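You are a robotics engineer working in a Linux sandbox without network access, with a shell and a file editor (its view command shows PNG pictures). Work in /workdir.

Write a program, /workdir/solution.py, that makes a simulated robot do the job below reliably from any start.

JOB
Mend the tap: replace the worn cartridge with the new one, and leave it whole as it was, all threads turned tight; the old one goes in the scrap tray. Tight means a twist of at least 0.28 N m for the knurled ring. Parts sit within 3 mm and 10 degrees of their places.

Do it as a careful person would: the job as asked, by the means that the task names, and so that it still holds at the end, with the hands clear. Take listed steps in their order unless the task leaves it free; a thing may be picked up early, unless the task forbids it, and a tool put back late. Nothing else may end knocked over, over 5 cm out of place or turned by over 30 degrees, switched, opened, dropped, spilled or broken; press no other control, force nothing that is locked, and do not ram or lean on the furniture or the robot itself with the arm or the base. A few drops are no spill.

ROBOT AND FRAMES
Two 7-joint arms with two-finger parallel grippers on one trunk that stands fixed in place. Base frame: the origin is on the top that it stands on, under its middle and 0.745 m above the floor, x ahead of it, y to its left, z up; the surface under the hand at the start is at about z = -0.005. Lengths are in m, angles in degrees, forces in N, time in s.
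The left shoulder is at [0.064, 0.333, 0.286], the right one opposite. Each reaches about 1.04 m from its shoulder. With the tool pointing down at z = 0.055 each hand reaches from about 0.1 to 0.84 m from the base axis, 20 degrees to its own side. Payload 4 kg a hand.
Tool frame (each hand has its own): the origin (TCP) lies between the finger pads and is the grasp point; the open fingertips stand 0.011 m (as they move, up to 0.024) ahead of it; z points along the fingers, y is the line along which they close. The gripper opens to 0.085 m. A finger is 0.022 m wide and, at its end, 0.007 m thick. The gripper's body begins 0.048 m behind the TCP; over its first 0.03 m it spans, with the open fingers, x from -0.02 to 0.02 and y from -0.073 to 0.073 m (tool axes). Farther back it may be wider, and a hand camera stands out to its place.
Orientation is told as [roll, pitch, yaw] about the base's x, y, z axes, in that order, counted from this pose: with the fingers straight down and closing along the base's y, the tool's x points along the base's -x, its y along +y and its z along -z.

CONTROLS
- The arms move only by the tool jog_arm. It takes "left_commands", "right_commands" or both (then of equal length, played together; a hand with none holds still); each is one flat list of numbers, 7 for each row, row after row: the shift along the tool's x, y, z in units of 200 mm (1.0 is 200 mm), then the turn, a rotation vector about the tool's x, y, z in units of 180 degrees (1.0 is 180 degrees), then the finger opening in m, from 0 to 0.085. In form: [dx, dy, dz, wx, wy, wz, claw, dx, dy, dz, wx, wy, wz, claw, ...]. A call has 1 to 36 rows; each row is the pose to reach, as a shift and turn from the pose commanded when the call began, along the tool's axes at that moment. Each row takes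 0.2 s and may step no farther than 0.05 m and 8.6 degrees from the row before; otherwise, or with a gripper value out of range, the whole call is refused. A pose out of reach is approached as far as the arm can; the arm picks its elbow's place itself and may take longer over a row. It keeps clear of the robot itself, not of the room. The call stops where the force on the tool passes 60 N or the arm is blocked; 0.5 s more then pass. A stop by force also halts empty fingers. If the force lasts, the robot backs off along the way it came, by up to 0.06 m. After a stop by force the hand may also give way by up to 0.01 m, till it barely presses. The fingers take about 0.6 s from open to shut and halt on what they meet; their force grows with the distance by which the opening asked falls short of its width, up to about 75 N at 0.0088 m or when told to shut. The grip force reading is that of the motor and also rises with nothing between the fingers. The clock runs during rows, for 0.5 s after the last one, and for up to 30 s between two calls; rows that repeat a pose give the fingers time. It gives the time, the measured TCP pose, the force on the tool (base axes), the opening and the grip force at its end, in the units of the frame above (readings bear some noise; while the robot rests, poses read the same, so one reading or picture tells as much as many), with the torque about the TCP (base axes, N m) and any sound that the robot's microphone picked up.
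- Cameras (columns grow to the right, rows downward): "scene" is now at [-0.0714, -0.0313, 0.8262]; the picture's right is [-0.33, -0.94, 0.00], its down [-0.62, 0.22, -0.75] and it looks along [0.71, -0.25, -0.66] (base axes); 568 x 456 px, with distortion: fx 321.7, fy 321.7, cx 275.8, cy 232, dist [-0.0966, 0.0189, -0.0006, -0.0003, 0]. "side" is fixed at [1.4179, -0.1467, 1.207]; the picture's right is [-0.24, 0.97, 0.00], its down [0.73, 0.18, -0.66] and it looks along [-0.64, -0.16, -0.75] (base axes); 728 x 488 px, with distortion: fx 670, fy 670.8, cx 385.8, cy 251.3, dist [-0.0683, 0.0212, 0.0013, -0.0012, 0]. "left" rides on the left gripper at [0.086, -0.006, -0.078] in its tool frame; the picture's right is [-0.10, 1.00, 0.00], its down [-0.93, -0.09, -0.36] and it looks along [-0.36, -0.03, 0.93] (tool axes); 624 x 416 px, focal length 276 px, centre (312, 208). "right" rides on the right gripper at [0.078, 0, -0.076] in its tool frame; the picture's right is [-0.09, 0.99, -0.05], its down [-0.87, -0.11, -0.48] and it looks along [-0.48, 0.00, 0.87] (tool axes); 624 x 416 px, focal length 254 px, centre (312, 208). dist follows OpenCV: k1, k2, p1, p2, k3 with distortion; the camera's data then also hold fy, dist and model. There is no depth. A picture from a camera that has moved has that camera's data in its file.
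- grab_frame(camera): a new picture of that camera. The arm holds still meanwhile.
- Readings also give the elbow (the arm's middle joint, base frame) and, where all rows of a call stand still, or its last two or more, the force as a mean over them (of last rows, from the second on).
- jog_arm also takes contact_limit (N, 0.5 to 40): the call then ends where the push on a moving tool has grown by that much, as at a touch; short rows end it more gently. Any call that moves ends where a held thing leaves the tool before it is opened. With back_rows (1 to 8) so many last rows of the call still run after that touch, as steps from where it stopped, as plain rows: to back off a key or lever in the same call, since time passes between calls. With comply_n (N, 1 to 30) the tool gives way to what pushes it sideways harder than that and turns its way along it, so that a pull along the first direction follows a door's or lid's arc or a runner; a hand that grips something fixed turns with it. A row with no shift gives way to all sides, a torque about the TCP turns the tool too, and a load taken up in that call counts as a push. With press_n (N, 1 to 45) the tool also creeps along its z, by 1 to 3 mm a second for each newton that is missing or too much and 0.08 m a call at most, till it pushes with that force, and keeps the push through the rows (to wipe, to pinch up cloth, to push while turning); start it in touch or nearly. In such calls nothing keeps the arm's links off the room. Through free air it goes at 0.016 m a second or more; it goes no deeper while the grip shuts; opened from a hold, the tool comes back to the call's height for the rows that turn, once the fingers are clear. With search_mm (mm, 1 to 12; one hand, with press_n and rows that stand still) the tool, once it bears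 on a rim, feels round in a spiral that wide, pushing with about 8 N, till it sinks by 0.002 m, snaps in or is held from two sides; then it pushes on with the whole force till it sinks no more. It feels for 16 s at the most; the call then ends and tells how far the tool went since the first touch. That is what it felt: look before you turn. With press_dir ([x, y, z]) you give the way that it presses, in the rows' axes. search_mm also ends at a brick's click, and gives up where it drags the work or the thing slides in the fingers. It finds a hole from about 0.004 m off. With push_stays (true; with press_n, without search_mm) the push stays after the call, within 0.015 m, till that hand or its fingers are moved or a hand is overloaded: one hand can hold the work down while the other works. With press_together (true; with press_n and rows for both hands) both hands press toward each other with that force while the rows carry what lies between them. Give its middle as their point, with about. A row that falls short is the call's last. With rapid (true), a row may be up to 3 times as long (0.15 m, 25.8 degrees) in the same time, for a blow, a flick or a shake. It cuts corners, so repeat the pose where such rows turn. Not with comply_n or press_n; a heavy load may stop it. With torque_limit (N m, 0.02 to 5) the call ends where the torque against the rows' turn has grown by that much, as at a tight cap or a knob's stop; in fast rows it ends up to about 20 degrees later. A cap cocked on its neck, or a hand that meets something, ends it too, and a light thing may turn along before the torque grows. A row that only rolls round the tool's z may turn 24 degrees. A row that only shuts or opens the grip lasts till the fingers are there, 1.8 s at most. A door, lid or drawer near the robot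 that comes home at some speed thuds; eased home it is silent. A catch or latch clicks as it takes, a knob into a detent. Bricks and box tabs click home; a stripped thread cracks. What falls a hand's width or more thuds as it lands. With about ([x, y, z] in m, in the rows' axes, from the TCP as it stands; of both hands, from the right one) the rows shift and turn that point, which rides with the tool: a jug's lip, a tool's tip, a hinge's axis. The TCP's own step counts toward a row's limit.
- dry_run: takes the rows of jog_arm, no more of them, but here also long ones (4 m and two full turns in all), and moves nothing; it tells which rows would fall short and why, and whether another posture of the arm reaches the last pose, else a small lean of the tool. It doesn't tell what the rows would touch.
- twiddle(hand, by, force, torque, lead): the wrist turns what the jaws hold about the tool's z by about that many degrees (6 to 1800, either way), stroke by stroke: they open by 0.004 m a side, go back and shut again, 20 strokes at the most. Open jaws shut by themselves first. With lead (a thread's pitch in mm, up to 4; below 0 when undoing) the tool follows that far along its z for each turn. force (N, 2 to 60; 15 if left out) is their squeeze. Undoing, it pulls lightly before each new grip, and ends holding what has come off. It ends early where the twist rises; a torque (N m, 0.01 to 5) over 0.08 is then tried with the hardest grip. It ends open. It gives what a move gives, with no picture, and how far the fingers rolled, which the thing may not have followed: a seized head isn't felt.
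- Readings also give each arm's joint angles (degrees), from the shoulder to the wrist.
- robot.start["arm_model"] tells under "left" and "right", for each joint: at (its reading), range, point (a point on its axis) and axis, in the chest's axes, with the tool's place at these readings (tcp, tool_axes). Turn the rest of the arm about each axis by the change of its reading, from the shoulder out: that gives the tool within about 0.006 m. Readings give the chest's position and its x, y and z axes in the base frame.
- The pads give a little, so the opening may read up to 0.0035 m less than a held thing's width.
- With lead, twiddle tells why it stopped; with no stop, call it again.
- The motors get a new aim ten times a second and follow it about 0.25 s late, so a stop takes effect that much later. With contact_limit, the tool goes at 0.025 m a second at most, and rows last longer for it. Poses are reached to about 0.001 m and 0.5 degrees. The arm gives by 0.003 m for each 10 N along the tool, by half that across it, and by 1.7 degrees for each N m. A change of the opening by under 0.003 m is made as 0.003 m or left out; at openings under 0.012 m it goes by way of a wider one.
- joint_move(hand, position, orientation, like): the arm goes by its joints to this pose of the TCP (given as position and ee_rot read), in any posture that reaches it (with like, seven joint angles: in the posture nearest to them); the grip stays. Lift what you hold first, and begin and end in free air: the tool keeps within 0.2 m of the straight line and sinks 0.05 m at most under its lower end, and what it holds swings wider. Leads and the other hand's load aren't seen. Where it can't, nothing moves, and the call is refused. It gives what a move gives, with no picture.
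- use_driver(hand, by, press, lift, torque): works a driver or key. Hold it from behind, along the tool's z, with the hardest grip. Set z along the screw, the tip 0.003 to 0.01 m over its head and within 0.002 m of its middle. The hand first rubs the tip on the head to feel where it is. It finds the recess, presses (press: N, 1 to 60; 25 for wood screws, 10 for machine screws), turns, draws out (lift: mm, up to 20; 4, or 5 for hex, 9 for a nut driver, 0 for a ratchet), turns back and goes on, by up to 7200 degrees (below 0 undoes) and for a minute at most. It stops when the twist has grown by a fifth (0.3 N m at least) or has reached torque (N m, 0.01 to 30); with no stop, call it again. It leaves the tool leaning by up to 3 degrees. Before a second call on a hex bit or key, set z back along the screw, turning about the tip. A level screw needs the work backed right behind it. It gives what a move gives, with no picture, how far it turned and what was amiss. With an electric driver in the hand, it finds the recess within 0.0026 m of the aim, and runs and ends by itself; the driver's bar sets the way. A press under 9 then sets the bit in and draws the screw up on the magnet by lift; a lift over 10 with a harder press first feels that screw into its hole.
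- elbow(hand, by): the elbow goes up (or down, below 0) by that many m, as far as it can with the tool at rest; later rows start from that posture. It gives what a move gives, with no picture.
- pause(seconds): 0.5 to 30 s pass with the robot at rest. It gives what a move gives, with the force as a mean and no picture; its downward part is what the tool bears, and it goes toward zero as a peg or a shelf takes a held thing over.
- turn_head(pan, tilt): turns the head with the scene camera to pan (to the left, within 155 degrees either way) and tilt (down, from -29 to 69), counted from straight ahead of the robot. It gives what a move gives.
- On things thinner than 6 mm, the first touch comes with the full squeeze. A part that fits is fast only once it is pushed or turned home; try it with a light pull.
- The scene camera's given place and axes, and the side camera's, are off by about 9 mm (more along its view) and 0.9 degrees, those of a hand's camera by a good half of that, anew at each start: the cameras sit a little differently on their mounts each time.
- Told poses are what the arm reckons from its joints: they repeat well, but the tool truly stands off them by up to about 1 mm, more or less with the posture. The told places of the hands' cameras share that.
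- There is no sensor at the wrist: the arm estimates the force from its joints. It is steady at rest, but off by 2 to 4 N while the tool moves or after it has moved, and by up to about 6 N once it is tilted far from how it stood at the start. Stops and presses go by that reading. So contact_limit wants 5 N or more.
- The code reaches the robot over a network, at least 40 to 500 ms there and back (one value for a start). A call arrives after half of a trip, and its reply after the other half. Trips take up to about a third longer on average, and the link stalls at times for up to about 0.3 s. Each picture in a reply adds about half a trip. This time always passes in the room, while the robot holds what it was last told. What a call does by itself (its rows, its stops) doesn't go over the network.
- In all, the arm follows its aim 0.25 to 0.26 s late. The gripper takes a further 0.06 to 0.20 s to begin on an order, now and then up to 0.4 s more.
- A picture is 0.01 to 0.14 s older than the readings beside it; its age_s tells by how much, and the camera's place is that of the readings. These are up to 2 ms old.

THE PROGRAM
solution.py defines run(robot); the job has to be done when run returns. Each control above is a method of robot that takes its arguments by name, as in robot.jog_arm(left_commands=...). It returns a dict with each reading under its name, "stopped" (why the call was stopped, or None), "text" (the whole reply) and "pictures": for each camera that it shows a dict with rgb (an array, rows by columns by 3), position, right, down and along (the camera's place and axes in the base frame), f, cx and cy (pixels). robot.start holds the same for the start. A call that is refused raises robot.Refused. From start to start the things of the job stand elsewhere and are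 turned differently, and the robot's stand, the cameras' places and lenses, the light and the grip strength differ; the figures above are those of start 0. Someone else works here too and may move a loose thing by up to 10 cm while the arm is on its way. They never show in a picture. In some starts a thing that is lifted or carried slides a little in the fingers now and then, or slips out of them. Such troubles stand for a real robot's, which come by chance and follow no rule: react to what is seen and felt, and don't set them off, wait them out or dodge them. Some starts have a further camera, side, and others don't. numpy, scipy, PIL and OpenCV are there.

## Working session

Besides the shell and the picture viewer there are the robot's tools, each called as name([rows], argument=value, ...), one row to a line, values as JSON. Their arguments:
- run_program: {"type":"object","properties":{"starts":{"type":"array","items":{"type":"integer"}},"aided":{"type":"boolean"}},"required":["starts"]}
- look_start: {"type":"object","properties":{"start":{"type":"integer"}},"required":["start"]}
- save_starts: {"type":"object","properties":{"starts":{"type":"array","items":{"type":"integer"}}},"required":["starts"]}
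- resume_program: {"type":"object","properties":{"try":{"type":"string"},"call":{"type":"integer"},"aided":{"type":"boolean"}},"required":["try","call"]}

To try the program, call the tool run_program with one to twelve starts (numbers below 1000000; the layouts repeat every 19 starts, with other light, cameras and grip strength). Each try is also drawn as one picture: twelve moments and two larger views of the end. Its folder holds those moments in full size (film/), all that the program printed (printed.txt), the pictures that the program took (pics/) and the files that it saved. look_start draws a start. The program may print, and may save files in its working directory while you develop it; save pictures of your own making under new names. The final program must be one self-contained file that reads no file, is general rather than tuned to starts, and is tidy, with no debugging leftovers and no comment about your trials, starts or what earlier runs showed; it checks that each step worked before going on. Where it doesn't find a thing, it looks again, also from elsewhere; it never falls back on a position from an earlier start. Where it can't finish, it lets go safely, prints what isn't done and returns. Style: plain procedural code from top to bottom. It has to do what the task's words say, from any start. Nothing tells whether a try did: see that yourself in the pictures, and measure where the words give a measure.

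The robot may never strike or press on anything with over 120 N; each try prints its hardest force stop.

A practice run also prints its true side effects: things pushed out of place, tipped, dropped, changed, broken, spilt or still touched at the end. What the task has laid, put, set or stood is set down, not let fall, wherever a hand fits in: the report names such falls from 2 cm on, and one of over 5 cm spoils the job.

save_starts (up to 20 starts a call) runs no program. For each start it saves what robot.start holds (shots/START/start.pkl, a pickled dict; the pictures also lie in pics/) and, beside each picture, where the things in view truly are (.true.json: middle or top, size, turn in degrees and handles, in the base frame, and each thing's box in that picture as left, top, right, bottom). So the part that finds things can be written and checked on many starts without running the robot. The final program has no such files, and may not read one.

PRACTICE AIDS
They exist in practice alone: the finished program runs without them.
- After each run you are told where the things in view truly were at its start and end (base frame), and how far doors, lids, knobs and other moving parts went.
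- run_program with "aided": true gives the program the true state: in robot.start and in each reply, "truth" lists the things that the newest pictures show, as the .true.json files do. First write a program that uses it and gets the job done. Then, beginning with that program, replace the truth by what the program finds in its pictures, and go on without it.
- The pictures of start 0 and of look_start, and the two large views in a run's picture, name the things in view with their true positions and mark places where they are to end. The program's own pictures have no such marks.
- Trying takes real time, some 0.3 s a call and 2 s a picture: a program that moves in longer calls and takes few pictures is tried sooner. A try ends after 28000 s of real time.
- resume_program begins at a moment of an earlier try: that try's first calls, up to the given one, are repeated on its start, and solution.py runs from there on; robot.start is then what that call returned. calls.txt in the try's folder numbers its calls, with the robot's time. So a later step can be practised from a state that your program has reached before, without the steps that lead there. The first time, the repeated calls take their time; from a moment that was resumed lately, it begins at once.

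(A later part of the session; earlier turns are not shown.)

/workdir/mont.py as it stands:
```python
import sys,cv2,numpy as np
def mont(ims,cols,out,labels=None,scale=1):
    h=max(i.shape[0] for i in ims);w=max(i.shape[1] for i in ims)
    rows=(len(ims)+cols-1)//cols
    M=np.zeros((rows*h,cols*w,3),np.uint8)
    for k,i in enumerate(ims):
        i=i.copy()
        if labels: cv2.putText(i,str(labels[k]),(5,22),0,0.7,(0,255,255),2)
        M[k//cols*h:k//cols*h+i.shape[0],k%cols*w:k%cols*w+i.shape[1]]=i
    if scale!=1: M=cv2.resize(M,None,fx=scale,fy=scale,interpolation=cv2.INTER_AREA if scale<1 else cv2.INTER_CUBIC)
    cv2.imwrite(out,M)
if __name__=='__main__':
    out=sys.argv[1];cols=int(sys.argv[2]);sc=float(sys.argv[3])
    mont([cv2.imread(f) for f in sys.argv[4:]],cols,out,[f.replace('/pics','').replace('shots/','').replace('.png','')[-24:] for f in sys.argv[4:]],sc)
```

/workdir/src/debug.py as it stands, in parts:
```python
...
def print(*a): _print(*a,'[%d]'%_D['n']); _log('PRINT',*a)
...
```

run_program(starts=[21,31,38,10,59,69,70,71,72,73,74,75], aided=true)

```text
start 21: the program ran to its end; ended at 467 s after 238 calls; force stops 0; side effects: none; picture: runs/029_start21/film.png
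truly, at the start (base frame, m): new cartridge middle [0.576, 0.22, 0.039], turned 103.0 degrees; chrome dome middle [0.423, -0.022, 0.123], turned 100.0 degrees; tap lever middle [0.453, -0.017, 0.148], turned 100.0 degrees; scrap tray top [0.356, 0.231, 0.009], turned 79.0 degrees; mixer tap middle [0.456, -0.016, 0.059], turned 100.0 degrees; tap repair board middle [0.455, -0.016, 0.002], turned 90.0 degrees; tap leaflet middle [0.154, 0.057, 0.121], turned 91.0 degrees; scrap tray middle [0.356, 0.231, 0.016], turned 79.0 degrees
truly, at the end (base frame, m): new cartridge middle [0.576, 0.22, 0.039], turned 103.0 degrees; knurled ring middle [0.424, -0.023, 0.117], turned -145.0 degrees; chrome dome middle [0.424, -0.023, 0.123], turned 100.0 degrees; tap lever middle [0.262, -0.197, 0.009], turned -49.0 degrees; worn cartridge middle [0.426, -0.022, 0.113], turned 100.0 degrees; scrap tray top [0.356, 0.231, 0.009], turned 79.0 degrees; mixer tap middle [0.457, -0.017, 0.059], turned 100.0 degrees; tap repair board middle [0.455, -0.016, 0.002], turned 90.0 degrees; tap leaflet middle [0.154, 0.057, 0.121], turned 91.0 degrees; scrap tray middle [0.356, 0.231, 0.016], turned 79.0 degrees
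Trying to take the lever off: the lever slipped out of the fingers. [45]
Trying to take the lever off: the robot refused a move (it found no way there; nothing moved). [103]
Trying to take the lever off: the lever slipped out of the fingers. [186]
Trying to take the lever off: the arm fell short of a pose. [203]
Trying to take the lever off: the arm fell short of a pose. [219]
Trying to take the lever off: the arm fell short of a pose. [235]
Not done: take the lever off; take the dome off; unscrew the ring; put the worn cartridge in the tray; put the new cartridge in; screw the ring tight; put the dome on; put the lever on; check the whole tap. [236]

start 31: the program ran to its end; ended at 1740 s after 794 calls; force stops 0; side effects: none; picture: runs/029_start31/film.png
truly, at the start (base frame, m): new cartridge middle [0.62, 0.225, 0.043], turned 19.0 degrees; chrome dome middle [0.542, 0.034, 0.134], turned 94.0 degrees; tap lever middle [0.575, 0.037, 0.162], turned 94.0 degrees; scrap tray top [0.484, 0.226, 0.01], turned -172.0 degrees; tap leaflet middle [0.246, 0.025, 0.136], turned 97.0 degrees; mixer tap middle [0.577, 0.037, 0.065], turned 94.0 degrees; scrap tray middle [0.484, 0.226, 0.017], turned -172.0 degrees; tap repair board middle [0.587, 0.038, 0.003], turned 94.0 degrees
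truly, at the end (base frame, m): new cartridge middle [0.659, 0.267, 0.024], turned 82.0 degrees; knurled ring middle [0.514, -0.118, 0.016], turned 41.0 degrees; chrome dome middle [0.689, 0.356, 0.017], turned 47.0 degrees; tap lever middle [0.587, 0.348, 0.021], turned 94.0 degrees; worn cartridge middle [0.483, 0.224, 0.047], turned -14.0 degrees; scrap tray top [0.484, 0.226, 0.01], turned -172.0 degrees; scrap tray middle [0.484, 0.226, 0.017], turned -172.0 degrees; mixer tap middle [0.578, 0.037, 0.065], turned 94.0 degrees; tap repair board middle [0.587, 0.038, 0.003], turned 94.0 degrees
Trying to take the lever off: the lever slipped out of the fingers. [71]
Trying to take the dome off: the dome slipped out of the fingers. [195]
Trying to take the dome off: the dome slipped out of the fingers. [275]
Trying to unscrew the ring: the ring slipped out of the fingers. [378]
Trying to put the new cartridge in: the new cartridge slipped out of the fingers. [474]
Trying to put the new cartridge in: the robot refused a move (it found no way there; nothing moved). [519]
Trying to get clear: the new cartridge does not stand where it was put. [529]
Trying to put the new cartridge in: the robot refused a move (it found no way there; nothing moved). [577]
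Trying to get clear: the new cartridge does not stand where it was put. [587]
Trying to put the new cartridge in: the robot refused a move (it found no way there; nothing moved). [675]
Trying to get clear: the new cartridge does not stand where it was put. [687]
Trying to put the new cartridge in: the new cartridge slipped out of the fingers. [729]
Trying to put the new cartridge in: the robot refused a move (it found no way there; nothing moved). [780]
Trying to get clear: the new cartridge does not stand where it was put. [790]
Not done: put the new cartridge in; screw the ring tight; put the dome on; put the lever on; check the whole tap. [790]

start 38: the program ran to its end; ended at 837 s after 398 calls; force stops 0; side effects: mixer lever is still touched; picture: runs/029_start38/film.png
truly, at the start (base frame, m): new cartridge middle [0.829, -0.392, 0.038], turned -100.0 degrees; chrome dome middle [0.607, -0.399, 0.127], turned 46.0 degrees; tap lever middle [0.63, -0.421, 0.154], turned 46.0 degrees; scrap tray top [0.767, -0.267, 0.006], turned 38.0 degrees; tap leaflet middle [0.436, -0.155, 0.131], turned 56.0 degrees; mixer tap middle [0.632, -0.423, 0.06], turned 46.0 degrees; tap repair board middle [0.634, -0.439, -0.001], turned 51.0 degrees
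truly, at the end (base frame, m): new cartridge middle [0.829, -0.392, 0.038], turned -100.0 degrees; knurled ring middle [0.61, -0.414, 0.121], turned -161.0 degrees; chrome dome middle [0.61, -0.414, 0.127], turned 45.0 degrees; tap lever middle [0.479, 0.095, 0.541], turned 0.0 degrees; worn cartridge middle [0.611, -0.415, 0.117], turned 45.0 degrees; scrap tray top [0.768, -0.268, 0.006], turned 38.0 degrees; scrap tray middle [0.768, -0.268, 0.013], turned 38.0 degrees; mixer tap middle [0.635, -0.438, 0.06], turned 45.0 degrees; tap repair board middle [0.635, -0.44, -0.001], turned 51.0 degrees; tap leaflet middle [0.433, -0.152, 0.131], turned 55.0 degrees
Trying to take the lever off: the lever slipped out of the fingers. [46]
Trying to take the lever off: the lever slipped out of the fingers. [82]
Trying to take the lever off: the robot refused a move (it found no way there; nothing moved). [151]
Trying to take the lever off: the fingers missed the lever. [233]
Trying to take the lever off: the fingers missed the lever. [313]
Trying to take the lever off: the fingers missed the lever. [393]
Not done: take the lever off; take the dome off; unscrew the ring; put the worn cartridge in the tray; put the new cartridge in; screw the ring tight; put the dome on; put the lever on; check the whole tap. [396]

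start 10: the program ran to its end; ended at 2207 s after 1042 calls; force stops 0; side effects: mixer dome is still touched; picture: runs/029_start10/film.png
truly, at the start (base frame, m): new cartridge middle [0.713, 0.048, 0.035], turned -65.0 degrees; chrome dome middle [0.497, -0.096, 0.121], turned 70.0 degrees; tap lever middle [0.526, -0.106, 0.147], turned 70.0 degrees; scrap tray top [0.597, 0.095, 0.004], turned -83.0 degrees; tap leaflet middle [0.231, -0.022, 0.117], turned 79.0 degrees; scrap tray middle [0.597, 0.095, 0.011], turned -83.0 degrees; mixer tap middle [0.529, -0.107, 0.056], turned 70.0 degrees; tap repair board middle [0.553, -0.134, -0.003], turned 76.0 degrees
truly, at the end (base frame, m): new cartridge middle [0.487, -0.093, 0.111], turned 70.0 degrees; knurled ring middle [0.486, -0.093, 0.115], turned 130.0 degrees; chrome dome middle [0.483, 0.078, 0.52], turned -134.0 degrees; tap lever middle [0.518, -0.289, 0.014], turned 71.0 degrees; worn cartridge middle [0.599, 0.098, 0.039], turned -147.0 degrees; scrap tray top [0.598, 0.094, 0.004], turned -83.0 degrees; scrap tray middle [0.598, 0.094, 0.011], turned -83.0 degrees; mixer tap middle [0.517, -0.104, 0.056], turned 70.0 degrees; tap repair board middle [0.554, -0.134, -0.003], turned 76.0 degrees; tap leaflet middle [0.231, -0.022, 0.117], turned 79.0 degrees
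Trying to take the lever off: the lever slipped out of the fingers. [72]
Trying to take the lever off: the robot refused a move (it found no way there; nothing moved). [159]
Trying to get clear: the lever does not stand where it was put. [169]
Trying to take the lever off: the robot refused a move (it found no way there; nothing moved). [277]
Trying to take the dome off: the dome slipped out of the fingers. [330]
Trying to screw the ring tight: the ring slipped out of the fingers. [582]
Trying to put the dome on: the dome slipped out of the fingers. [749]
Trying to put the dome on: the robot refused a move (it found no way there; nothing moved). [806]
Trying to put the dome on: the arm fell short of a pose. [829]
Trying to put the dome on: the fingers missed the dome. [907]
Trying to put the dome on: the arm fell short of a pose. [975]
Trying to put the dome on: the arm fell short of a pose. [1037]
Not done: put the dome on; put the lever on; check the whole tap. [1038]

start 59: the program ran to its end; ended at 730 s after 430 calls; force stops 0; side effects: none; picture: runs/029_start59/film.png
truly, at the start (base frame, m): new cartridge middle [0.576, 0.22, 0.039], turned 103.0 degrees; chrome dome middle [0.423, -0.022, 0.123], turned 100.0 degrees; tap lever middle [0.453, -0.017, 0.148], turned 100.0 degrees; scrap tray top [0.356, 0.231, 0.009], turned 79.0 degrees; tap leaflet middle [0.154, 0.057, 0.121], turned 91.0 degrees; mixer tap middle [0.456, -0.016, 0.059], turned 100.0 degrees; scrap tray middle [0.356, 0.231, 0.016], turned 79.0 degrees; tap repair board middle [0.455, -0.016, 0.002], turned 90.0 degrees
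truly, at the end (base frame, m): new cartridge middle [0.424, -0.022, 0.113], turned 100.0 degrees; chrome dome middle [0.423, -0.022, 0.123], turned 87.0 degrees; tap lever middle [0.453, -0.017, 0.148], turned 100.0 degrees; worn cartridge middle [0.356, 0.231, 0.043], turned -12.0 degrees; scrap tray top [0.356, 0.231, 0.009], turned 79.0 degrees; mixer tap middle [0.455, -0.016, 0.059], turned 100.0 degrees; tap repair board middle [0.456, -0.017, 0.002], turned 90.0 degrees; tap leaflet middle [0.154, 0.057, 0.121], turned 91.0 degrees; scrap tray middle [0.356, 0.231, 0.016], turned 79.0 degrees
Trying to take the lever off: the lever slipped out of the fingers. [44]
The tap is mended, and the worn cartridge is in the tray. [430]

start 69: the program ran to its end; ended at 1080 s after 438 calls; force stops 0; side effects: mixer lever on the floor; picture: runs/029_start69/film.png
truly, at the start (base frame, m): new cartridge middle [0.62, 0.225, 0.043], turned 19.0 degrees; chrome dome middle [0.542, 0.034, 0.134], turned 94.0 degrees; tap lever middle [0.575, 0.037, 0.162], turned 94.0 degrees; scrap tray top [0.484, 0.226, 0.01], turned -172.0 degrees; tap leaflet middle [0.246, 0.025, 0.136], turned 97.0 degrees; scrap tray middle [0.484, 0.226, 0.017], turned -172.0 degrees; mixer tap middle [0.577, 0.037, 0.065], turned 94.0 degrees
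truly, at the end (base frame, m): new cartridge middle [0.62, 0.225, 0.043], turned 19.0 degrees; chrome dome middle [0.545, 0.034, 0.134], turned 92.0 degrees; tap lever middle [0.537, 0.596, -0.728], turned -24.0 degrees; worn cartridge middle [0.546, 0.034, 0.124], turned 92.0 degrees; scrap tray top [0.49, 0.18, 0.01], turned -180.0 degrees; scrap tray middle [0.49, 0.18, 0.017], turned -180.0 degrees; mixer tap middle [0.581, 0.035, 0.065], turned 92.0 degrees; tap leaflet middle [0.246, 0.025, 0.136], turned 97.0 degrees; tap repair board middle [0.587, 0.037, 0.003], turned 94.0 degrees
Trying to take the lever off: the lever slipped out of the fingers. [45]
Trying to take the lever off: the fingers missed the lever. [121]
Trying to take the lever off: the fingers missed the lever. [199]
Trying to take the lever off: the fingers missed the lever. [277]
Trying to take the lever off: the fingers missed the lever. [356]
Trying to take the lever off: the fingers missed the lever. [435]
Not done: take the lever off; take the dome off; unscrew the ring; put the worn cartridge in the tray; put the new cartridge in; screw the ring tight; put the dome on; put the lever on; check the whole tap. [438]

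start 70: the program ran to its end; ended at 353 s after 210 calls; force stops 0; side effects: none; picture: runs/029_start70/film.png
truly, at the start (base frame, m): new cartridge middle [0.574, -0.083, 0.039], turned -48.0 degrees; chrome dome middle [0.45, -0.254, 0.122], turned 57.0 degrees; tap lever middle [0.475, -0.27, 0.147], turned 57.0 degrees; scrap tray top [0.71, -0.075, 0.01], turned -13.0 degrees; tap leaflet middle [0.252, -0.028, 0.124], turned 66.0 degrees; mixer tap middle [0.477, -0.271, 0.059], turned 57.0 degrees; tap repair board middle [0.498, -0.278, 0.003], turned 53.0 degrees
truly, at the end (base frame, m): new cartridge middle [0.574, -0.083, 0.039], turned -48.0 degrees; chrome dome middle [0.45, -0.253, 0.122], turned 57.0 degrees; tap lever middle [0.475, -0.27, 0.147], turned 57.0 degrees; scrap tray top [0.71, -0.075, 0.01], turned -13.0 degrees; mixer tap middle [0.477, -0.271, 0.059], turned 57.0 degrees; tap repair board middle [0.498, -0.278, 0.003], turned 53.0 degrees; scrap tray middle [0.71, -0.075, 0.017], turned -13.0 degrees; tap leaflet middle [0.252, -0.028, 0.124], turned 66.0 degrees
Trying to measure the tap: the tray is not to be found. [38]
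Trying to measure the tap: the tray is not to be found. [72]
Trying to measure the tap: the tray is not to be found. [106]
Trying to measure the tap: the tray is not to be found. [140]
Trying to measure the tap: the tray is not to be found. [174]
Trying to measure the tap: the tray is not to be found. [208]
Not done: measure the tap; take the lever off; take the dome off; unscrew the ring; put the worn cartridge in the tray; put the new cartridge in; screw the ring tight; put the dome on; put the lever on; check the whole tap. [210]

start 71: the program ran to its end; ended at 1302 s after 756 calls; force stops 0; side effects: none; picture: runs/029_start71/film.png
truly, at the start (base frame, m): new cartridge middle [0.609, 0.098, 0.035], turned 101.0 degrees; chrome dome middle [0.496, -0.106, 0.118], turned 70.0 degrees; tap lever middle [0.524, -0.116, 0.143], turned 70.0 degrees; scrap tray top [0.506, 0.113, 0.006], turned -41.0 degrees; mixer tap middle [0.527, -0.117, 0.055], turned 70.0 degrees; tap repair board middle [0.53, -0.143, -0.001], turned 77.0 degrees; tap leaflet middle [0.224, -0.014, 0.129], turned 74.0 degrees; scrap tray middle [0.506, 0.113, 0.012], turned -41.0 degrees
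truly, at the end (base frame, m): new cartridge middle [0.498, -0.108, 0.109], turned 69.0 degrees; chrome dome middle [0.497, -0.108, 0.118], turned -163.0 degrees; tap lever middle [0.525, -0.118, 0.143], turned 70.0 degrees; worn cartridge middle [0.498, 0.127, 0.021], turned 136.0 degrees; scrap tray top [0.509, 0.115, 0.006], turned -40.0 degrees; mixer tap middle [0.528, -0.119, 0.055], turned 70.0 degrees; tap repair board middle [0.533, -0.144, -0.001], turned 77.0 degrees; tap leaflet middle [0.224, -0.014, 0.129], turned 74.0 degrees; scrap tray middle [0.509, 0.115, 0.012], turned -40.0 degrees
Trying to take the lever off: the lever slipped out of the fingers. [73]
Trying to put the worn cartridge in the tray: the worn cartridge slipped out of the fingers. [267]
Trying to put the worn cartridge in the tray: the tray is not under the worn cartridge. [341]
Trying to get clear: the worn cartridge does not stand where it was put. [352]
Trying to put the worn cartridge in the tray: the tray is not under the worn cartridge. [414]
Trying to get clear: the worn cartridge does not stand where it was put. [425]
The tap is mended, and the worn cartridge is in the tray. [756]

start 72: the program ran to its end; ended at 1409 s after 729 calls; force stops 0; side effects: none; picture: runs/029_start72/film.png
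truly, at the start (base frame, m): new cartridge middle [0.676, -0.037, 0.038], turned -154.0 degrees; chrome dome middle [0.457, -0.248, 0.122], turned 63.0 degrees; tap lever middle [0.484, -0.261, 0.147], turned 63.0 degrees; scrap tray top [0.583, -0.004, 0.009], turned 168.0 degrees; mixer tap middle [0.486, -0.263, 0.058], turned 63.0 degrees; tap repair board middle [0.492, -0.255, 0.001], turned 51.0 degrees; tap leaflet middle [0.286, 0.033, 0.124], turned 51.0 degrees
truly, at the end (base frame, m): new cartridge middle [0.459, -0.245, 0.112], turned 64.0 degrees; chrome dome middle [0.458, -0.244, 0.122], turned -148.0 degrees; tap lever middle [0.485, -0.257, 0.147], turned 65.0 degrees; worn cartridge middle [0.585, -0.006, 0.024], turned 118.0 degrees; scrap tray top [0.584, -0.004, 0.009], turned 168.0 degrees; mixer tap middle [0.488, -0.258, 0.058], turned 65.0 degrees; tap repair board middle [0.493, -0.255, 0.001], turned 51.0 degrees; tap leaflet middle [0.286, 0.033, 0.124], turned 51.0 degrees; scrap tray middle [0.584, -0.004, 0.015], turned 168.0 degrees
Trying to take the lever off: the lever slipped out of the fingers. [43]
Trying to take the lever off: the fingers missed the lever. [121]
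Trying to put the worn cartridge in the tray: the worn cartridge slipped out of the fingers. [312]
Trying to put the worn cartridge in the tray: the tray is not under the worn cartridge. [378]
Trying to get clear: the worn cartridge does not stand where it was put. [389]
Trying to screw the ring tight: the ring slipped out of the fingers. [494]
The tap is mended, and the worn cartridge is in the tray. [729]

start 73: the program ran to its end; ended at 1162 s after 582 calls; force stops 0; side effects: none; picture: runs/029_start73/film.png
truly, at the start (base frame, m): new cartridge middle [0.343, 0.23, 0.038], turned 81.0 degrees; chrome dome middle [0.437, 0.253, 0.129], turned 117.0 degrees; tap lever middle [0.466, 0.268, 0.157], turned 117.0 degrees; scrap tray top [0.336, 0.45, 0.005], turned 19.0 degrees; tap leaflet middle [0.212, 0.058, 0.131], turned 115.0 degrees; mixer tap middle [0.469, 0.269, 0.06], turned 117.0 degrees; tap repair board middle [0.477, 0.255, -0.002], turned 126.0 degrees; scrap tray middle [0.336, 0.45, 0.012], turned 19.0 degrees
truly, at the end (base frame, m): new cartridge middle [0.653, 0.206, 0.038], turned 30.0 degrees; knurled ring middle [0.503, 0.022, 0.01], turned 24.0 degrees; chrome dome middle [0.469, 0.46, 0.012], turned 155.0 degrees; tap lever middle [0.566, 0.119, 0.016], turned 117.0 degrees; worn cartridge middle [0.336, 0.449, 0.042], turned 26.0 degrees; scrap tray top [0.336, 0.45, 0.005], turned 19.0 degrees; mixer tap middle [0.467, 0.269, 0.06], turned 116.0 degrees; tap repair board middle [0.478, 0.255, -0.002], turned 126.0 degrees
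Trying to take the dome off: the dome slipped out of the fingers. [94]
Trying to put the new cartridge in: the new cartridge slipped out of the fingers. [251]
Trying to put the new cartridge in: the robot refused a move (it found no way there; nothing moved). [324]
Trying to put the new cartridge in: the robot refused a move (it found no way there; nothing moved). [399]
Trying to put the new cartridge in: the new cartridge does not stand where it was put. [446]
Trying to put the new cartridge in: the new cartridge does not stand where it was put. [509]
Trying to put the new cartridge in: the new cartridge does not stand where it was put. [577]
Not done: put the new cartridge in; screw the ring tight; put the dome on; put the lever on; check the whole tap. [580]

start 74: the program ran to its end; ended at 1166 s after 525 calls; force stops 0; side effects: mixer dome is still touched; picture: runs/029_start74/film.png
truly, at the start (base frame, m): new cartridge middle [0.706, 0.061, 0.038], turned -125.0 degrees; chrome dome middle [0.55, -0.093, 0.126], turned 68.0 degrees; tap lever middle [0.579, -0.104, 0.153], turned 68.0 degrees; scrap tray top [0.614, 0.124, 0.007], turned 87.0 degrees; tap leaflet middle [0.255, -0.064, 0.124], turned 67.0 degrees; scrap tray middle [0.614, 0.124, 0.014], turned 87.0 degrees
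truly, at the end (base frame, m): new cartridge middle [0.706, 0.061, 0.038], turned -125.0 degrees; knurled ring middle [0.55, -0.093, 0.12], turned 122.0 degrees; chrome dome middle [0.48, 0.074, 0.524], turned -160.0 degrees; tap lever middle [0.561, -0.284, 0.017], turned 68.0 degrees; worn cartridge middle [0.551, -0.094, 0.116], turned 68.0 degrees; scrap tray top [0.614, 0.126, 0.007], turned 86.0 degrees; scrap tray middle [0.614, 0.126, 0.014], turned 86.0 degrees; mixer tap middle [0.582, -0.106, 0.059], turned 68.0 degrees; tap repair board middle [0.581, -0.13, 0.0], turned 78.0 degrees; tap leaflet middle [0.255, -0.064, 0.124], turned 67.0 degrees
Trying to take the lever off: the lever slipped out of the fingers. [71]
Trying to take the dome off: the dome slipped out of the fingers. [157]
Trying to take the dome off: the robot refused a move (it found no way there; nothing moved). [213]
Trying to take the dome off: the fingers missed the dome. [293]
Trying to take the dome off: the fingers missed the dome. [371]
Trying to take the dome off: the fingers missed the dome. [447]
Trying to take the dome off: the fingers missed the dome. [520]
Not done: take the dome off; unscrew the ring; put the worn cartridge in the tray; put the new cartridge in; screw the ring tight; put the dome on; put the lever on; check the whole tap. [523]

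start 75: the program ran to its end; ended at 830 s after 347 calls; force stops 0; side effects: none; picture: runs/029_start75/film.png
truly, at the start (base frame, m): new cartridge middle [0.374, 0.466, 0.038], turned -108.0 degrees; chrome dome middle [0.412, 0.294, 0.121], turned 148.0 degrees; tap lever middle [0.428, 0.319, 0.147], turned 148.0 degrees; scrap tray top [0.246, 0.51, 0.008], turned 30.0 degrees; tap leaflet middle [0.312, 0.065, 0.139], turned 139.0 degrees; mixer tap middle [0.429, 0.322, 0.058], turned 148.0 degrees; tap repair board middle [0.454, 0.332, 0.001], turned 137.0 degrees
truly, at the end (base frame, m): new cartridge middle [0.375, 0.467, 0.038], turned -108.0 degrees; knurled ring middle [0.345, 0.6, 0.012], turned 87.0 degrees; chrome dome middle [0.569, 0.152, 0.013], turned -1.0 degrees; tap lever middle [0.603, 0.278, 0.017], turned 148.0 degrees; worn cartridge middle [0.706, 0.159, 0.038], turned 10.0 degrees; scrap tray top [0.246, 0.511, 0.008], turned 30.0 degrees; tap repair board middle [0.454, 0.332, 0.001], turned 137.0 degrees; mixer tap middle [0.427, 0.321, 0.058], turned 147.0 degrees; tap leaflet middle [0.312, 0.065, 0.139], turned 139.0 degrees
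Trying to take the lever off: the lever slipped out of the fingers. [46]
Trying to put the worn cartridge in the tray: the tray is not under the worn cartridge. [247]
Trying to put the worn cartridge in the tray: the worn cartridge found nothing to rest on. [288]
Trying to get clear: the worn cartridge found nothing to rest on. [294]
Trying to put the worn cartridge in the tray: the worn cartridge found nothing to rest on. [300]
Trying to get clear: the worn cartridge found nothing to rest on. [306]
Trying to put the worn cartridge in the tray: the worn cartridge found nothing to rest on. [312]
Trying to get clear: the worn cartridge found nothing to rest on. [318]
Trying to put the worn cartridge in the tray: the worn cartridge found nothing to rest on. [324]
Trying to get clear: the worn cartridge found nothing to rest on. [330]
Trying to put the worn cartridge in the tray: the worn cartridge found nothing to rest on. [336]
Trying to get clear: the worn cartridge found nothing to rest on. [342]
Not done: put the worn cartridge in the tray; put the new cartridge in; screw the ring tight; put the dome on; put the lever on; check the whole tap. [347]
```

```bash
cd /workdir; cat lg.sh; cat pm.py; f(){ awk -v a=$2 -v b=$3 '/^[0-9]/{n=$1} n>=a&&n<=b' runs/029_start$1/log.txt | sed -E 's/ T \[[^]]*\]//; s/ t [0-9.]+//; s/ \|[a-z]{3,4}:.*//' | cut -c1-200; echo; }; f 21 92 106; f 31 512 521; f 38 138 153; f 74 203 215
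```

```text
#!/bin/bash
# lg.sh run from to things
d=$(ls -d runs/$1* | head -1); python3 - "$d" "$2" "$3" "$4" <<'P'
import sys,re
d,a,b,th=sys.argv[1:5]; n=0
for l in open(d+'/log.txt'):
    l=l.rstrip()
    if l[0].isdigit(): n=int(l.split()[0])
    if not int(a)<=n<=int(b): continue
    p=l.split(' |'); o=p[0]
    o=re.sub(r'stopped in row (\d+) \(\w+ hand\): the ',r'STOP\1 ',o).replace('on the tool changed by as much as','')
    if 'q' in th.split(',') and len(p)>1: o+=' '+p[1]
    if len(p)>2: o+=' '+' '.join(x for x in p[2].split() if x.split(':')[0] in th.split(','))
    print(o)
P
import sys,pickle,glob,cv2
from mont import mont
run=glob.glob('runs/'+sys.argv[1]+'*')[0]; a,b=int(sys.argv[2]),int(sys.argv[3]); cols=int(sys.argv[4]); sc=float(sys.argv[5])
ims=[];lab=[]
for f in sorted(glob.glob(run+'/p[0-9]*.pkl')):
    n=int(f.split('/p')[-1][:-4])
    if a<=n<=b:
        p=pickle.load(open(f,'rb')); ims.append(cv2.resize(p['rgb'][:,:,::-1],(624,416)) if p['rgb'].shape[0]!=416 else p['rgb'][:,:,::-1]); lab.append(n)
mont(ims,cols,'tmp/m.png',lab,sc); print(lab)
92 hand_over<stand_up<put_aside [480.4 -105.1 539.3] [-0.2 -44.8 90.6] F [2.9 -0.6 0.4] w 32.4   |q -1 16 -2 62 -45 98 -99
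93 slide<creep<take [480.2 -61.7 496.5] [-0.2 -44.8 90.6] F [0.5 -2.5 1.2] w 32.4   |q 4 15 -4 70 -43 88 -98
94 slide<take<hand_over [480.2 -62.1 496.5] [-0.2 -44.8 90.5] F [0.6 -2.5 1.1] w 32.4   |q 4 15 -4 70 -43 88 -98
95 grip<take<hand_over [480.4 -62.2 496.5] [-0.3 -44.8 90.6] F [1.1 -2.7 1.0] w 18.8   |q 4 15 -4 70 -43 88 -98
96 grip<let_go<hand_over [479.7 10.1 459.6] [-26.7 38.1 51.2] F [-0.8 -2.6 3.2] w 53.2   |q -28 32 -76 75 -4 66 84
97 slide<let_go<hand_over [479.2 80.9 531.0] [-26.7 38.1 51.2] F [0.0 -1.2 -0.6] w 53.2   |q -35 31 -79 63 -6 82 85
98 slide<hand_over<stand_up [480.9 -133.0 566.6] [-0.2 -44.8 90.5] F [1.3 -1.6 -0.2] w 18.8   |q -4 17 -2 55 -46 105 -101
99 slide<swing<stand_up [479.6 80.7 530.6] [-26.7 38.1 51.2] F [-0.2 -1.3 -0.8] w 53.2   |q -35 31 -79 63 -6 82 85
100 move_by_joints<swing<stand_up [503.6 404.7 450.3] [0.2 0.3 -170.6] F [2.2 -1.3 1.1] w 53.2   |q -10 20 -0 56 -0 104 0
101 move_by_joints<swing<stand_up [350.6 674.0 449.6] [0.1 -0.1 -130.2] F [0.2 -1.5 0.3] w 53.2   |q -50 20 0 55 -0 105 0
102 move_by_joints<swing<stand_up [59.8 780.0 449.9] [0.0 -0.1 -90.0] F [-0.8 -0.3 -0.1] w 53.2   |q -89 20 3 55 -1 105 1
103 slide<swing<stand_up [480.8 -132.4 567.0] [-0.2 -44.8 90.6] F [1.5 -1.7 -0.1] w 18.8   |q -4 17 -2 55 -46 105 -101
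## PRINT Trying to take the lever off: the robot refused a move (it found no way there; nothing moved).
104 slide<ease<get_clear [60.3 780.2 449.9] [-0.1 -0.1 -90.1] F [-0.8 -0.4 0.2] w 53.2   |q -88 20 3 55 -1 105 1
105 grip<get_clear [60.3 780.2 449.8] [-0.1 -0.1 -90.1] F [-0.8 -0.4 0.2] w 65.2   |q -88 20 3 55 -1 105 1
106 move<travel<hover [271.3 313.6 320.9] [0.0 -0.2 -136.0] F [-0.1 -1.6 3.5] w 65.2   |q -66 -22 -45 114 -15 82 -18

512 slide<swing<stand_up [60.2 -779.8 450.5] [-0.1 -0.1 90.1] F [1.6 0.4 0.3] w 0.0   |q -89 20 2 55 -1 105 1
513 move_by_joints<swing<stand_up [378.5 -647.7 449.8] [-0.1 0.3 134.8] F [0.3 0.3 1.0] w 0.0   |q -45 20 0 56 -0 104 0
514 move_by_joints<swing<stand_up [509.7 -329.3 450.4] [0.1 -0.2 -179.9] F [2.5 0.8 1.5] w 0.0   |q -1 20 -3 55 1 105 -1
515 slide<swing<stand_up [509.7 -330.2 450.2] [0.1 -0.2 180.0] F [2.8 0.5 1.1] w 0.0   |q -2 20 -2 55 1 105 -1
516 move_by_joints<swing<stand_up [377.5 -648.8 450.2] [-0.1 0.0 134.9] F [3.0 2.6 -0.5] w 0.0   |q -45 20 1 55 -0 105 0
517 move_by_joints<swing<stand_up [59.4 -780.4 449.6] [0.1 -0.1 89.9] F [1.9 1.9 0.7] w 0.0   |q -89 20 3 55 -1 105 1
518 slide<swing<stand_up [509.7 329.7 449.9] [0.0 0.2 -179.9] F [2.2 2.3 -0.9] w 24.0   |q -1 20 -1 56 0 104 -0
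519 move_by_joints<swing<stand_up [443.2 94.5 450.2] [-0.1 0.0 148.4] F [-0.2 0.9 -0.1] w 24.0   |q 31 20 -1 55 0 104 -0
## PRINT Trying to put the new cartridge in: the robot refused a move (it found no way there; nothing moved).
520 slide<ease<get_clear [443.6 95.0 450.2] [-0.1 0.0 148.5] F [-0.1 1.0 -0.3] w 24.0   |q 31 20 -1 55 0 104 -0
521 slide<pull<get_clear [443.3 95.0 230.8] [-0.1 0.0 148.5] F [0.8 0.6 -1.1] w 24.0   |q 30 23 -2 92 1 65 -1
## free_place ('new cartridge', array([0.6607, 0.2679]))

138 move_by_joints<hand_over<stand_up [478.7 135.6 569.4] [1.1 -44.8 -90.9] F [0.1 0.6 -0.9] w 85.2   |q -4 16 -0 55 -47 105 -100
139 hand_over<stand_up<put_aside [480.0 -10.4 459.6] [-27.4 -37.3 129.8] F [2.5 -0.9 -0.6] w 42.0   |q 32 16 27 77 -52 84 -62
140 hand_over<stand_up<put_aside [479.5 108.2 540.4] [0.7 -45.3 -90.6] F [0.2 1.4 0.9] w 34.3   |q -1 15 -1 63 -46 98 -98
141 slide<creep<take [479.7 64.9 498.3] [0.6 -45.3 -90.6] F [0.5 2.1 0.0] w 34.3   |q 4 15 -3 71 -44 88 -97
142 slide<take<hand_over [479.7 65.1 497.9] [0.7 -45.3 -90.6] F [0.9 2.0 0.4] w 34.3   |q 4 15 -3 71 -44 88 -97
143 grip<take<hand_over [479.7 65.1 498.0] [0.7 -45.3 -90.6] F [0.6 2.0 0.6] w 19.7   |q 4 15 -3 71 -44 88 -97
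144 grip<let_go<hand_over [480.1 -10.5 459.8] [-27.4 -37.3 129.8] F [2.5 -0.5 0.8] w 55.9   |q 32 16 27 77 -52 84 -62
145 slide<let_go<hand_over [479.2 -80.9 529.6] [-27.4 -37.2 129.7] F [2.8 0.1 -2.1] w 55.7   |q 24 15 29 66 -53 99 -65
146 slide<hand_over<stand_up [479.5 137.0 568.2] [0.6 -45.2 -90.5] F [0.3 1.4 -0.4] w 19.7   |q -4 17 -0 55 -47 105 -100
147 slide<swing<stand_up [479.2 -81.1 529.6] [-27.4 -37.3 129.8] F [2.6 0.3 -2.3] w 55.7   |q 24 15 29 66 -53 99 -65
148 move_by_joints<swing<stand_up [503.4 -403.9 449.7] [0.0 0.0 170.7] F [0.9 1.0 -2.2] w 55.7   |q -9 20 1 55 -0 104 1
149 move_by_joints<swing<stand_up [350.7 -673.7 450.0] [-0.2 -0.1 130.1] F [2.5 1.3 -0.3] w 55.7   |q -49 20 2 55 -1 105 1
150 move_by_joints<swing<stand_up [59.5 -780.0 450.3] [-0.2 -0.1 90.3] F [1.5 0.3 -1.6] w 55.7   |q -89 20 3 55 -1 105 1
151 slide<swing<stand_up [479.2 136.5 568.3] [0.7 -45.2 -90.6] F [0.2 1.5 -0.4] w 19.7   |q -4 16 -0 56 -47 105 -100
## PRINT Trying to take the lever off: the robot refused a move (it found no way there; nothing moved).
152 slide<ease<get_clear [59.9 -780.0 450.3] [-0.2 -0.1 90.3] F [1.7 0.4 -1.7] w 55.7   |q -89 20 3 55 -1 105 1
153 grip<get_clear [59.9 -780.0 450.2] [-0.2 -0.1 89.8] F [1.3 -0.2 -1.7] w 67.7   |q -89 20 3 55 -1 105 1

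203 slide<creep<take [480.4 9.4 462.6] [1.0 -45.2 -90.7] F [-0.4 0.4 3.6] w 61.1   |q 29 16 22 76 -51 83 -94
204 slide<take<hand_over [480.3 9.8 462.2] [1.1 -45.2 -90.7] F [-0.3 0.2 3.1] w 61.1   |q 29 16 22 77 -51 83 -94
205 grip<take<hand_over [480.8 10.0 462.6] [1.2 -45.2 -90.7] F [0.2 0.0 3.1] w 47.7   |q 29 16 22 77 -51 83 -94
206 grip<let_go<hand_over [480.4 -10.5 460.0] [-45.4 0.8 179.9] F [1.4 -0.2 -0.8] w 62.4   |q -8 19 -32 76 -34 73 -14
207 slide<let_go<hand_over [478.9 -82.0 530.9] [-45.4 0.8 179.9] F [-0.6 0.4 -1.5] w 62.1   |q -16 17 -30 64 -36 89 -15
208 slide<hand_over<stand_up [479.7 80.7 533.5] [1.1 -45.2 -90.6] F [-0.6 0.3 1.6] w 47.7   |q 21 15 25 65 -52 99 -96
209 slide<swing<stand_up [479.1 -81.7 530.7] [-45.4 0.8 179.9] F [-0.7 0.5 -1.7] w 62.1   |q -16 17 -30 64 -36 89 -15
210 move_by_joints<swing<stand_up [503.9 -404.6 450.6] [-0.1 -0.2 170.3] F [0.1 -1.1 -0.4] w 62.1   |q -10 20 0 55 -0 105 0
211 move_by_joints<swing<stand_up [350.7 -673.9 450.6] [0.0 -0.2 130.3] F [0.4 0.5 -0.6] w 62.1   |q -49 20 1 55 -0 105 0
212 move_by_joints<swing<stand_up [59.8 -780.0 449.4] [-0.2 -0.2 90.2] F [-1.0 0.2 -0.2] w 62.1   |q -89 20 2 55 -1 105 1
213 slide<swing<stand_up [479.5 80.5 533.3] [1.1 -45.2 -90.7] F [-0.7 0.4 1.7] w 47.7   |q 21 15 25 65 -52 98 -96
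## PRINT Trying to take the dome off: the robot refused a move (it found no way there; nothing moved).
214 slide<ease<get_clear [59.9 -780.1 449.9] [-0.1 -0.2 90.3] F [-0.8 0.6 -0.7] w 62.1   |q -89 20 2 55 -1 105 1
215 grip<get_clear [59.9 -780.1 449.9] [-0.1 -0.2 89.8] F [0.2 0.5 -0.4] w 73.9   |q -89 20 2 55 -1 105 1
```

```bash
cd /workdir && grep -n -i "refus\|no way" runs/029_start21/calls.txt | head -3 | cut -c1-500; sed -n '100,106p' runs/029_start21/calls.txt | cut -c1-300
```

```text
100 205.7 s joint_move
101 208.2 s joint_move
102 210.7 s joint_move
103 211.4 s jog_arm
104 212.2 s jog_arm
105 213.2 s jog_arm
106 217.4 s jog_arm
```

```bash
cd /workdir && for s in 21 31 38 10 71 72 73 74 75; do echo == $s; grep -E "^[0-9]+ move_by_joints<hand_over|^## pick_up|PRINT" runs/029_start$s/log.txt | sed -E 's/ F \[[^]]*\] T \[[^]]*\]//; s/ t [0-9.]+//; s/ \|[a-z]{3,4}:.*//; s/move_by_joints<hand_over<stand_up//; s/## PRINT Trying to [^:]*:/  !/' | grep -v "missed\|Not done\|nothing to rest\|slipped\|not under\|does not stand" | cut -c1-110; done
```

```text
== 21
## pick_up w0.039 d9 phi180
89  [479.8 81.5 530.9] [-26.7 37.8 50.9] w 39.6   |q -35 31 -79 63 -6 82 85
90  [481.1 -132.4 567.5] [0.3 -44.7 90.1] w 85.2   |q -4 17 -2 54 -46 105 -102
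  ! the robot refused a move (it found no way there; nothing moved).
  ! the arm fell short of a pose.
  ! the arm fell short of a pose.
  ! the arm fell short of a pose.
== 31
## pick_up w0.020 d9 phi0
## pick_up w0.049 d1.5 phi15
## pick_up w0.049 d5 phi0
## pick_up w0.025 d5 phi90
  ! the robot refused a move (it found no way there; nothing moved).
## pick_up w0.025 d9 phi90
  ! the robot refused a move (it found no way there; nothing moved).
## pick_up w0.025 d9 phi90
  ! the robot refused a move (it found no way there; nothing moved).
## pick_up w0.025 d9 phi90
  ! the robot refused a move (it found no way there; nothing moved).
== 38
## pick_up w0.041 d9 phi180
137  [479.2 -80.1 531.4] [-26.8 -37.5 129.2] w 42.0   |q 25 16 31 65 -54 100 -66
138  [478.7 135.6 569.4] [1.1 -44.8 -90.9] w 85.2   |q -4 16 -0 55 -47 105 -100
  ! the robot refused a move (it found no way there; nothing moved).
== 10
## pick_up w0.022 d9 phi90
  ! the robot refused a move (it found no way there; nothing moved).
## pick_up w0.022 d9 phi90
253  [480.9 -91.6 520.4] [-1.5 52.6 -91.5] w 22.8   |q -40 26 -66 71 -25 79 70
254  [470.0 141.2 558.7] [-52.5 1.0 0.0] w 0.0   |q -42 51 -116 64 22 86 126
263  [478.7 118.8 584.0] [0.0 45.1 90.2] w 19.2   |q -31 26 -62 50 -17 96 60
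264  [481.0 -82.3 533.5] [-0.2 -44.7 90.6] w 36.4   |q 20 16 25 63 -52 100 -96
  ! the robot refused a move (it found no way there; nothing moved).
## pick_up w0.046 d5 phi0
## pick_up w0.034 d9 phi15
## pick_up w0.039 d9 phi0
## pick_up w0.046 d9 phi180
792  [479.9 -81.1 530.9] [45.0 0.1 -0.3] w 47.2   |q -33 45 -106 62 23 84 126
793  [480.1 80.6 532.9] [0.3 -45.0 -90.5] w 0.0   |q 21 16 25 64 -53 100 -96
  ! the robot refused a move (it found no way there; nothing moved).
  ! the arm fell short of a pose.
  ! the arm fell short of a pose.
  ! the arm fell short of a pose.
== 71
## pick_up w0.038 d1.5 phi15
## pick_up w0.022 d9 phi90
## pick_up w0.022 d9 phi90
## pick_up w0.022 d9 phi90
## pick_up w0.033 d9 phi0
## PRINT The tap is mended, and the worn cartridge is in the tray.
== 72
## pick_up w0.038 d5 phi15
## pick_up w0.033 d1.5 phi90
## pick_up w0.022 d9 phi90
## pick_up w0.037 d9 phi0
## PRINT The tap is mended, and the worn cartridge is in the tray.
== 73
## pick_up w0.049 d5 phi0
## pick_up w0.025 d5 phi90
292  [480.8 99.8 516.4] [1.0 52.4 91.0] w 24.7   |q -41 27 -67 72 -25 79 71
293  [480.8 -106.1 538.6] [-0.8 52.4 -90.6] w 0.0   |q -40 26 -66 67 -25 83 70
  ! the robot refused a move (it found no way there; nothing moved).
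## pick_up w0.025 d5 phi90
367  [480.7 99.4 516.6] [0.8 52.4 90.7] w 24.4   |q -42 27 -68 71 -24 79 71
368  [481.5 -106.1 538.4] [-1.1 52.7 -91.1] w 52.8   |q -41 26 -66 67 -25 82 70
  ! the robot refused a move (it found no way there; nothing moved).
## pick_up w0.036 d9 phi180
## pick_up w0.036 d9 phi180
## pick_up w0.036 d9 phi180
== 74
## pick_up w0.020 d9 phi0
## pick_up w0.047 d9 phi180
199  [478.6 -80.7 530.7] [-44.9 0.4 179.8] w 47.7   |q -16 17 -30 64 -35 89 -16
200  [479.4 79.6 533.4] [0.4 -44.7 -90.7] w 0.0   |q 19 16 23 64 -52 99 -97
  ! the robot refused a move (it found no way there; nothing moved).
== 75
## pick_up w0.019 d9 phi0
## pick_up w0.033 d9 phi180
```

```bash
cd /workdir && cat > pv.py <<'E'
import sys,pickle,glob,cv2
from mont import mont
ims=[];lab=[]
for a in sys.argv[3:]:
    r,n=a.split(':'); fs=glob.glob('runs/'+r+'/p[0-9]*.pkl'); f=max((f for f in fs if int(f.split('/p')[-1][:-4])<=int(n)),key=lambda f:int(f.split('/p')[-1][:-4]))
    p=pickle.load(open(f,'rb')); ims.append(cv2.resize(p['rgb'][:,:,::-1],(624,416))); lab.append(r[9:]+':'+f.split('/p')[-1][:-4])
mont(ims,int(sys.argv[1]),'tmp/m.png',lab,float(sys.argv[2])); print(lab)
E
python3 pv.py 3 0.8 029_start70:12 029_start70:27 029_start71:341 029_start72:378 029_start75:247 029_start73:446 029_start73:509 029_start72:66 029_start75:272; ./lg.sh 029_start75 236 290 worn | grep -v "pic \|raise_elbow\|travel" | sed -E 's/ T \[[^]]*\]//; s/ t [0-9.]+//' | cut -c1-170
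```

```text
['70:012', '70:019', '71:341', '72:378', '75:247', '73:446', '73:509', '72:065', '75:271']
236 slide<creep<touch_down [246.3 512.1 70.0] [-0.2 -4.5 -135.0] F [-1.1 -0.2 7.4] w 22.3   worn:247,510,43/64/4
237 slide<ease<set_down [245.4 512.0 70.2] [-0.2 -4.5 -135.0] F [-0.8 0.4 1.2] w 22.3   worn:246,510,43/64/4
## spot ('tray', namespace(place=array([0.2445, 0.511 ]), yaw=30.963754653930664, sides=array([0.1159, 0.0943])))
243 move<set_down<scrap [246.0 512.2 87.3] [-0.2 -4.6 -135.2] F [0.0 0.0 -0.3] w 22.3   worn:246,510,60/64/4
244 slide<creep<touch_down [246.0 512.2 70.1] [-0.3 -4.6 -135.2] F [1.1 0.0 1.4] w 22.3 STOP9 force on the tool changed   worn:247,510,43/64/4
245 slide<creep<touch_down [246.0 512.2 70.1] [-0.2 -4.6 -135.2] F [0.3 -0.8 7.0] w 22.3   worn:247,510,43/64/4
246 slide<ease<set_down [246.0 512.1 70.1] [-0.2 -4.7 -135.3] F [1.1 -0.4 1.6] w 22.3   worn:247,510,43/64/4
## PRINT Trying to put the worn cartridge in the tray: the tray is not under the worn cartridge.
248 slide<ease<get_clear [246.0 512.2 70.1] [-0.2 -4.7 -135.3] F [1.0 -0.5 1.3] w 22.3   worn:247,510,43/64/4
249 slide<pull<get_clear [245.6 512.4 114.7] [-0.2 -4.6 -135.3] F [-0.2 1.0 0.2] w 22.3   worn:246,511,87/64/4
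## free_place ('worn cartridge', array([0.6409, 0.1938]))
252 move<set_down<park [640.2 193.3 83.0] [0.0 0.0 165.0] F [0.0 0.6 -0.8] w 22.3   worn:641,191,56/4/1
253 slide<creep<touch_down [640.8 193.5 64.7] [0.0 -0.1 165.0] F [-1.2 1.9 1.5] w 22.3 STOP11 force on the tool changed  worn:641,191,38/4/1
254 slide<creep<touch_down [640.9 193.4 64.7] [0.0 -0.2 165.0] F [-1.8 1.8 4.4] w 22.3   worn:642,191,38/4/1
255 slide<ease<set_down [640.8 193.4 64.7] [0.0 -0.1 165.0] F [-1.1 1.5 1.5] w 22.3   worn:642,191,38/4/1
256 grip<let_go<park [640.8 193.5 64.6] [0.0 -0.1 165.0] F [-0.8 1.5 1.2] w 36.0   worn:642,191,38/5/0
257 slide<let_go<park [640.8 193.9 104.2] [0.0 0.0 165.0] F [0.0 -0.8 -0.3] w 36.0   worn:642,191,38/5/0
## still_there ('worn cartridge', np.True_)
259 move<rise<get_clear [640.3 194.1 227.7] [0.0 -0.1 165.0] F [0.4 0.7 0.2] w 36.0   worn:642,191,38/5/0
## track_slab namespace(place=array([0.4085, 0.2932]), yaw=np.float64(57.18724217889094), floor=np.float64(0.002939687255001545), scale=np.float64(0.9399862268545259))
## likely_places [[0.633, 0.194], [0.705, -0.062], [0.713, 0.414], [0.261, 0.562], [0.541, 0.33], [0.389, 0.43]]
## find_pose ('worn cartridge', np.float64(0.22), array([ 0.6408,  0.1931, -0.0018]), array([ 0.,  0., -1.]), array([-0.5044,  0.8635, -0.    ]))
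277 move<move_exactly<pick_up [640.8 193.2 92.2] [0.1 -0.1 165.1] F [-0.3 0.8 1.3] w 47.2   worn:642,191,38/5/0
278 slide<creep<take [640.7 193.0 32.2] [0.1 -0.2 165.1] F [-0.3 0.8 0.5] w 47.2   worn:642,191,38/5/0
279 slide<take<pick_up [640.6 193.0 32.2] [0.1 -0.1 165.1] F [-0.3 1.0 0.5] w 47.2   worn:642,191,38/5/0
280 grip<take<pick_up [640.7 193.0 32.3] [0.2 -0.1 165.1] F [-0.4 1.1 0.8] w 35.3   worn:642,191,38/5/0
281 slide<pick_up<scrap [640.5 193.0 92.4] [0.1 -0.1 165.1] F [-0.3 0.6 -0.8] w 35.3   worn:642,192,98/5/0
## pick_up w0.033 d9 phi180
## spot ('tray', namespace(place=array([0.2448, 0.5112]), yaw=30.465543746948242, sides=array([0.1162, 0.0944])))
287 move<set_down<scrap [246.6 513.4 92.8] [0.2 -4.4 -137.8] F [0.4 1.3 0.1] w 35.3   worn:248,514,98/62/4
288 slide<creep<touch_down [246.8 512.9 45.1] [0.1 -4.4 -137.8] F [-0.6 1.8 0.2] w 35.3   worn:248,514,50/62/4
## PRINT Trying to put the worn cartridge in the tray: the worn cartridge found nothing to rest on.
289 slide<ease<get_clear [246.9 512.9 45.3] [0.2 -4.4 -137.9] F [-0.6 2.0 0.2] w 35.3   worn:249,514,50/62/4
290 slide<pull<get_clear [246.9 512.9 90.3] [0.2 -4.4 -137.9] F [-0.1 0.5 -1.1] w 35.3   worn:248,514,95/62/4
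## free_place ('worn cartridge', array([0.6409, 0.1938]))
```

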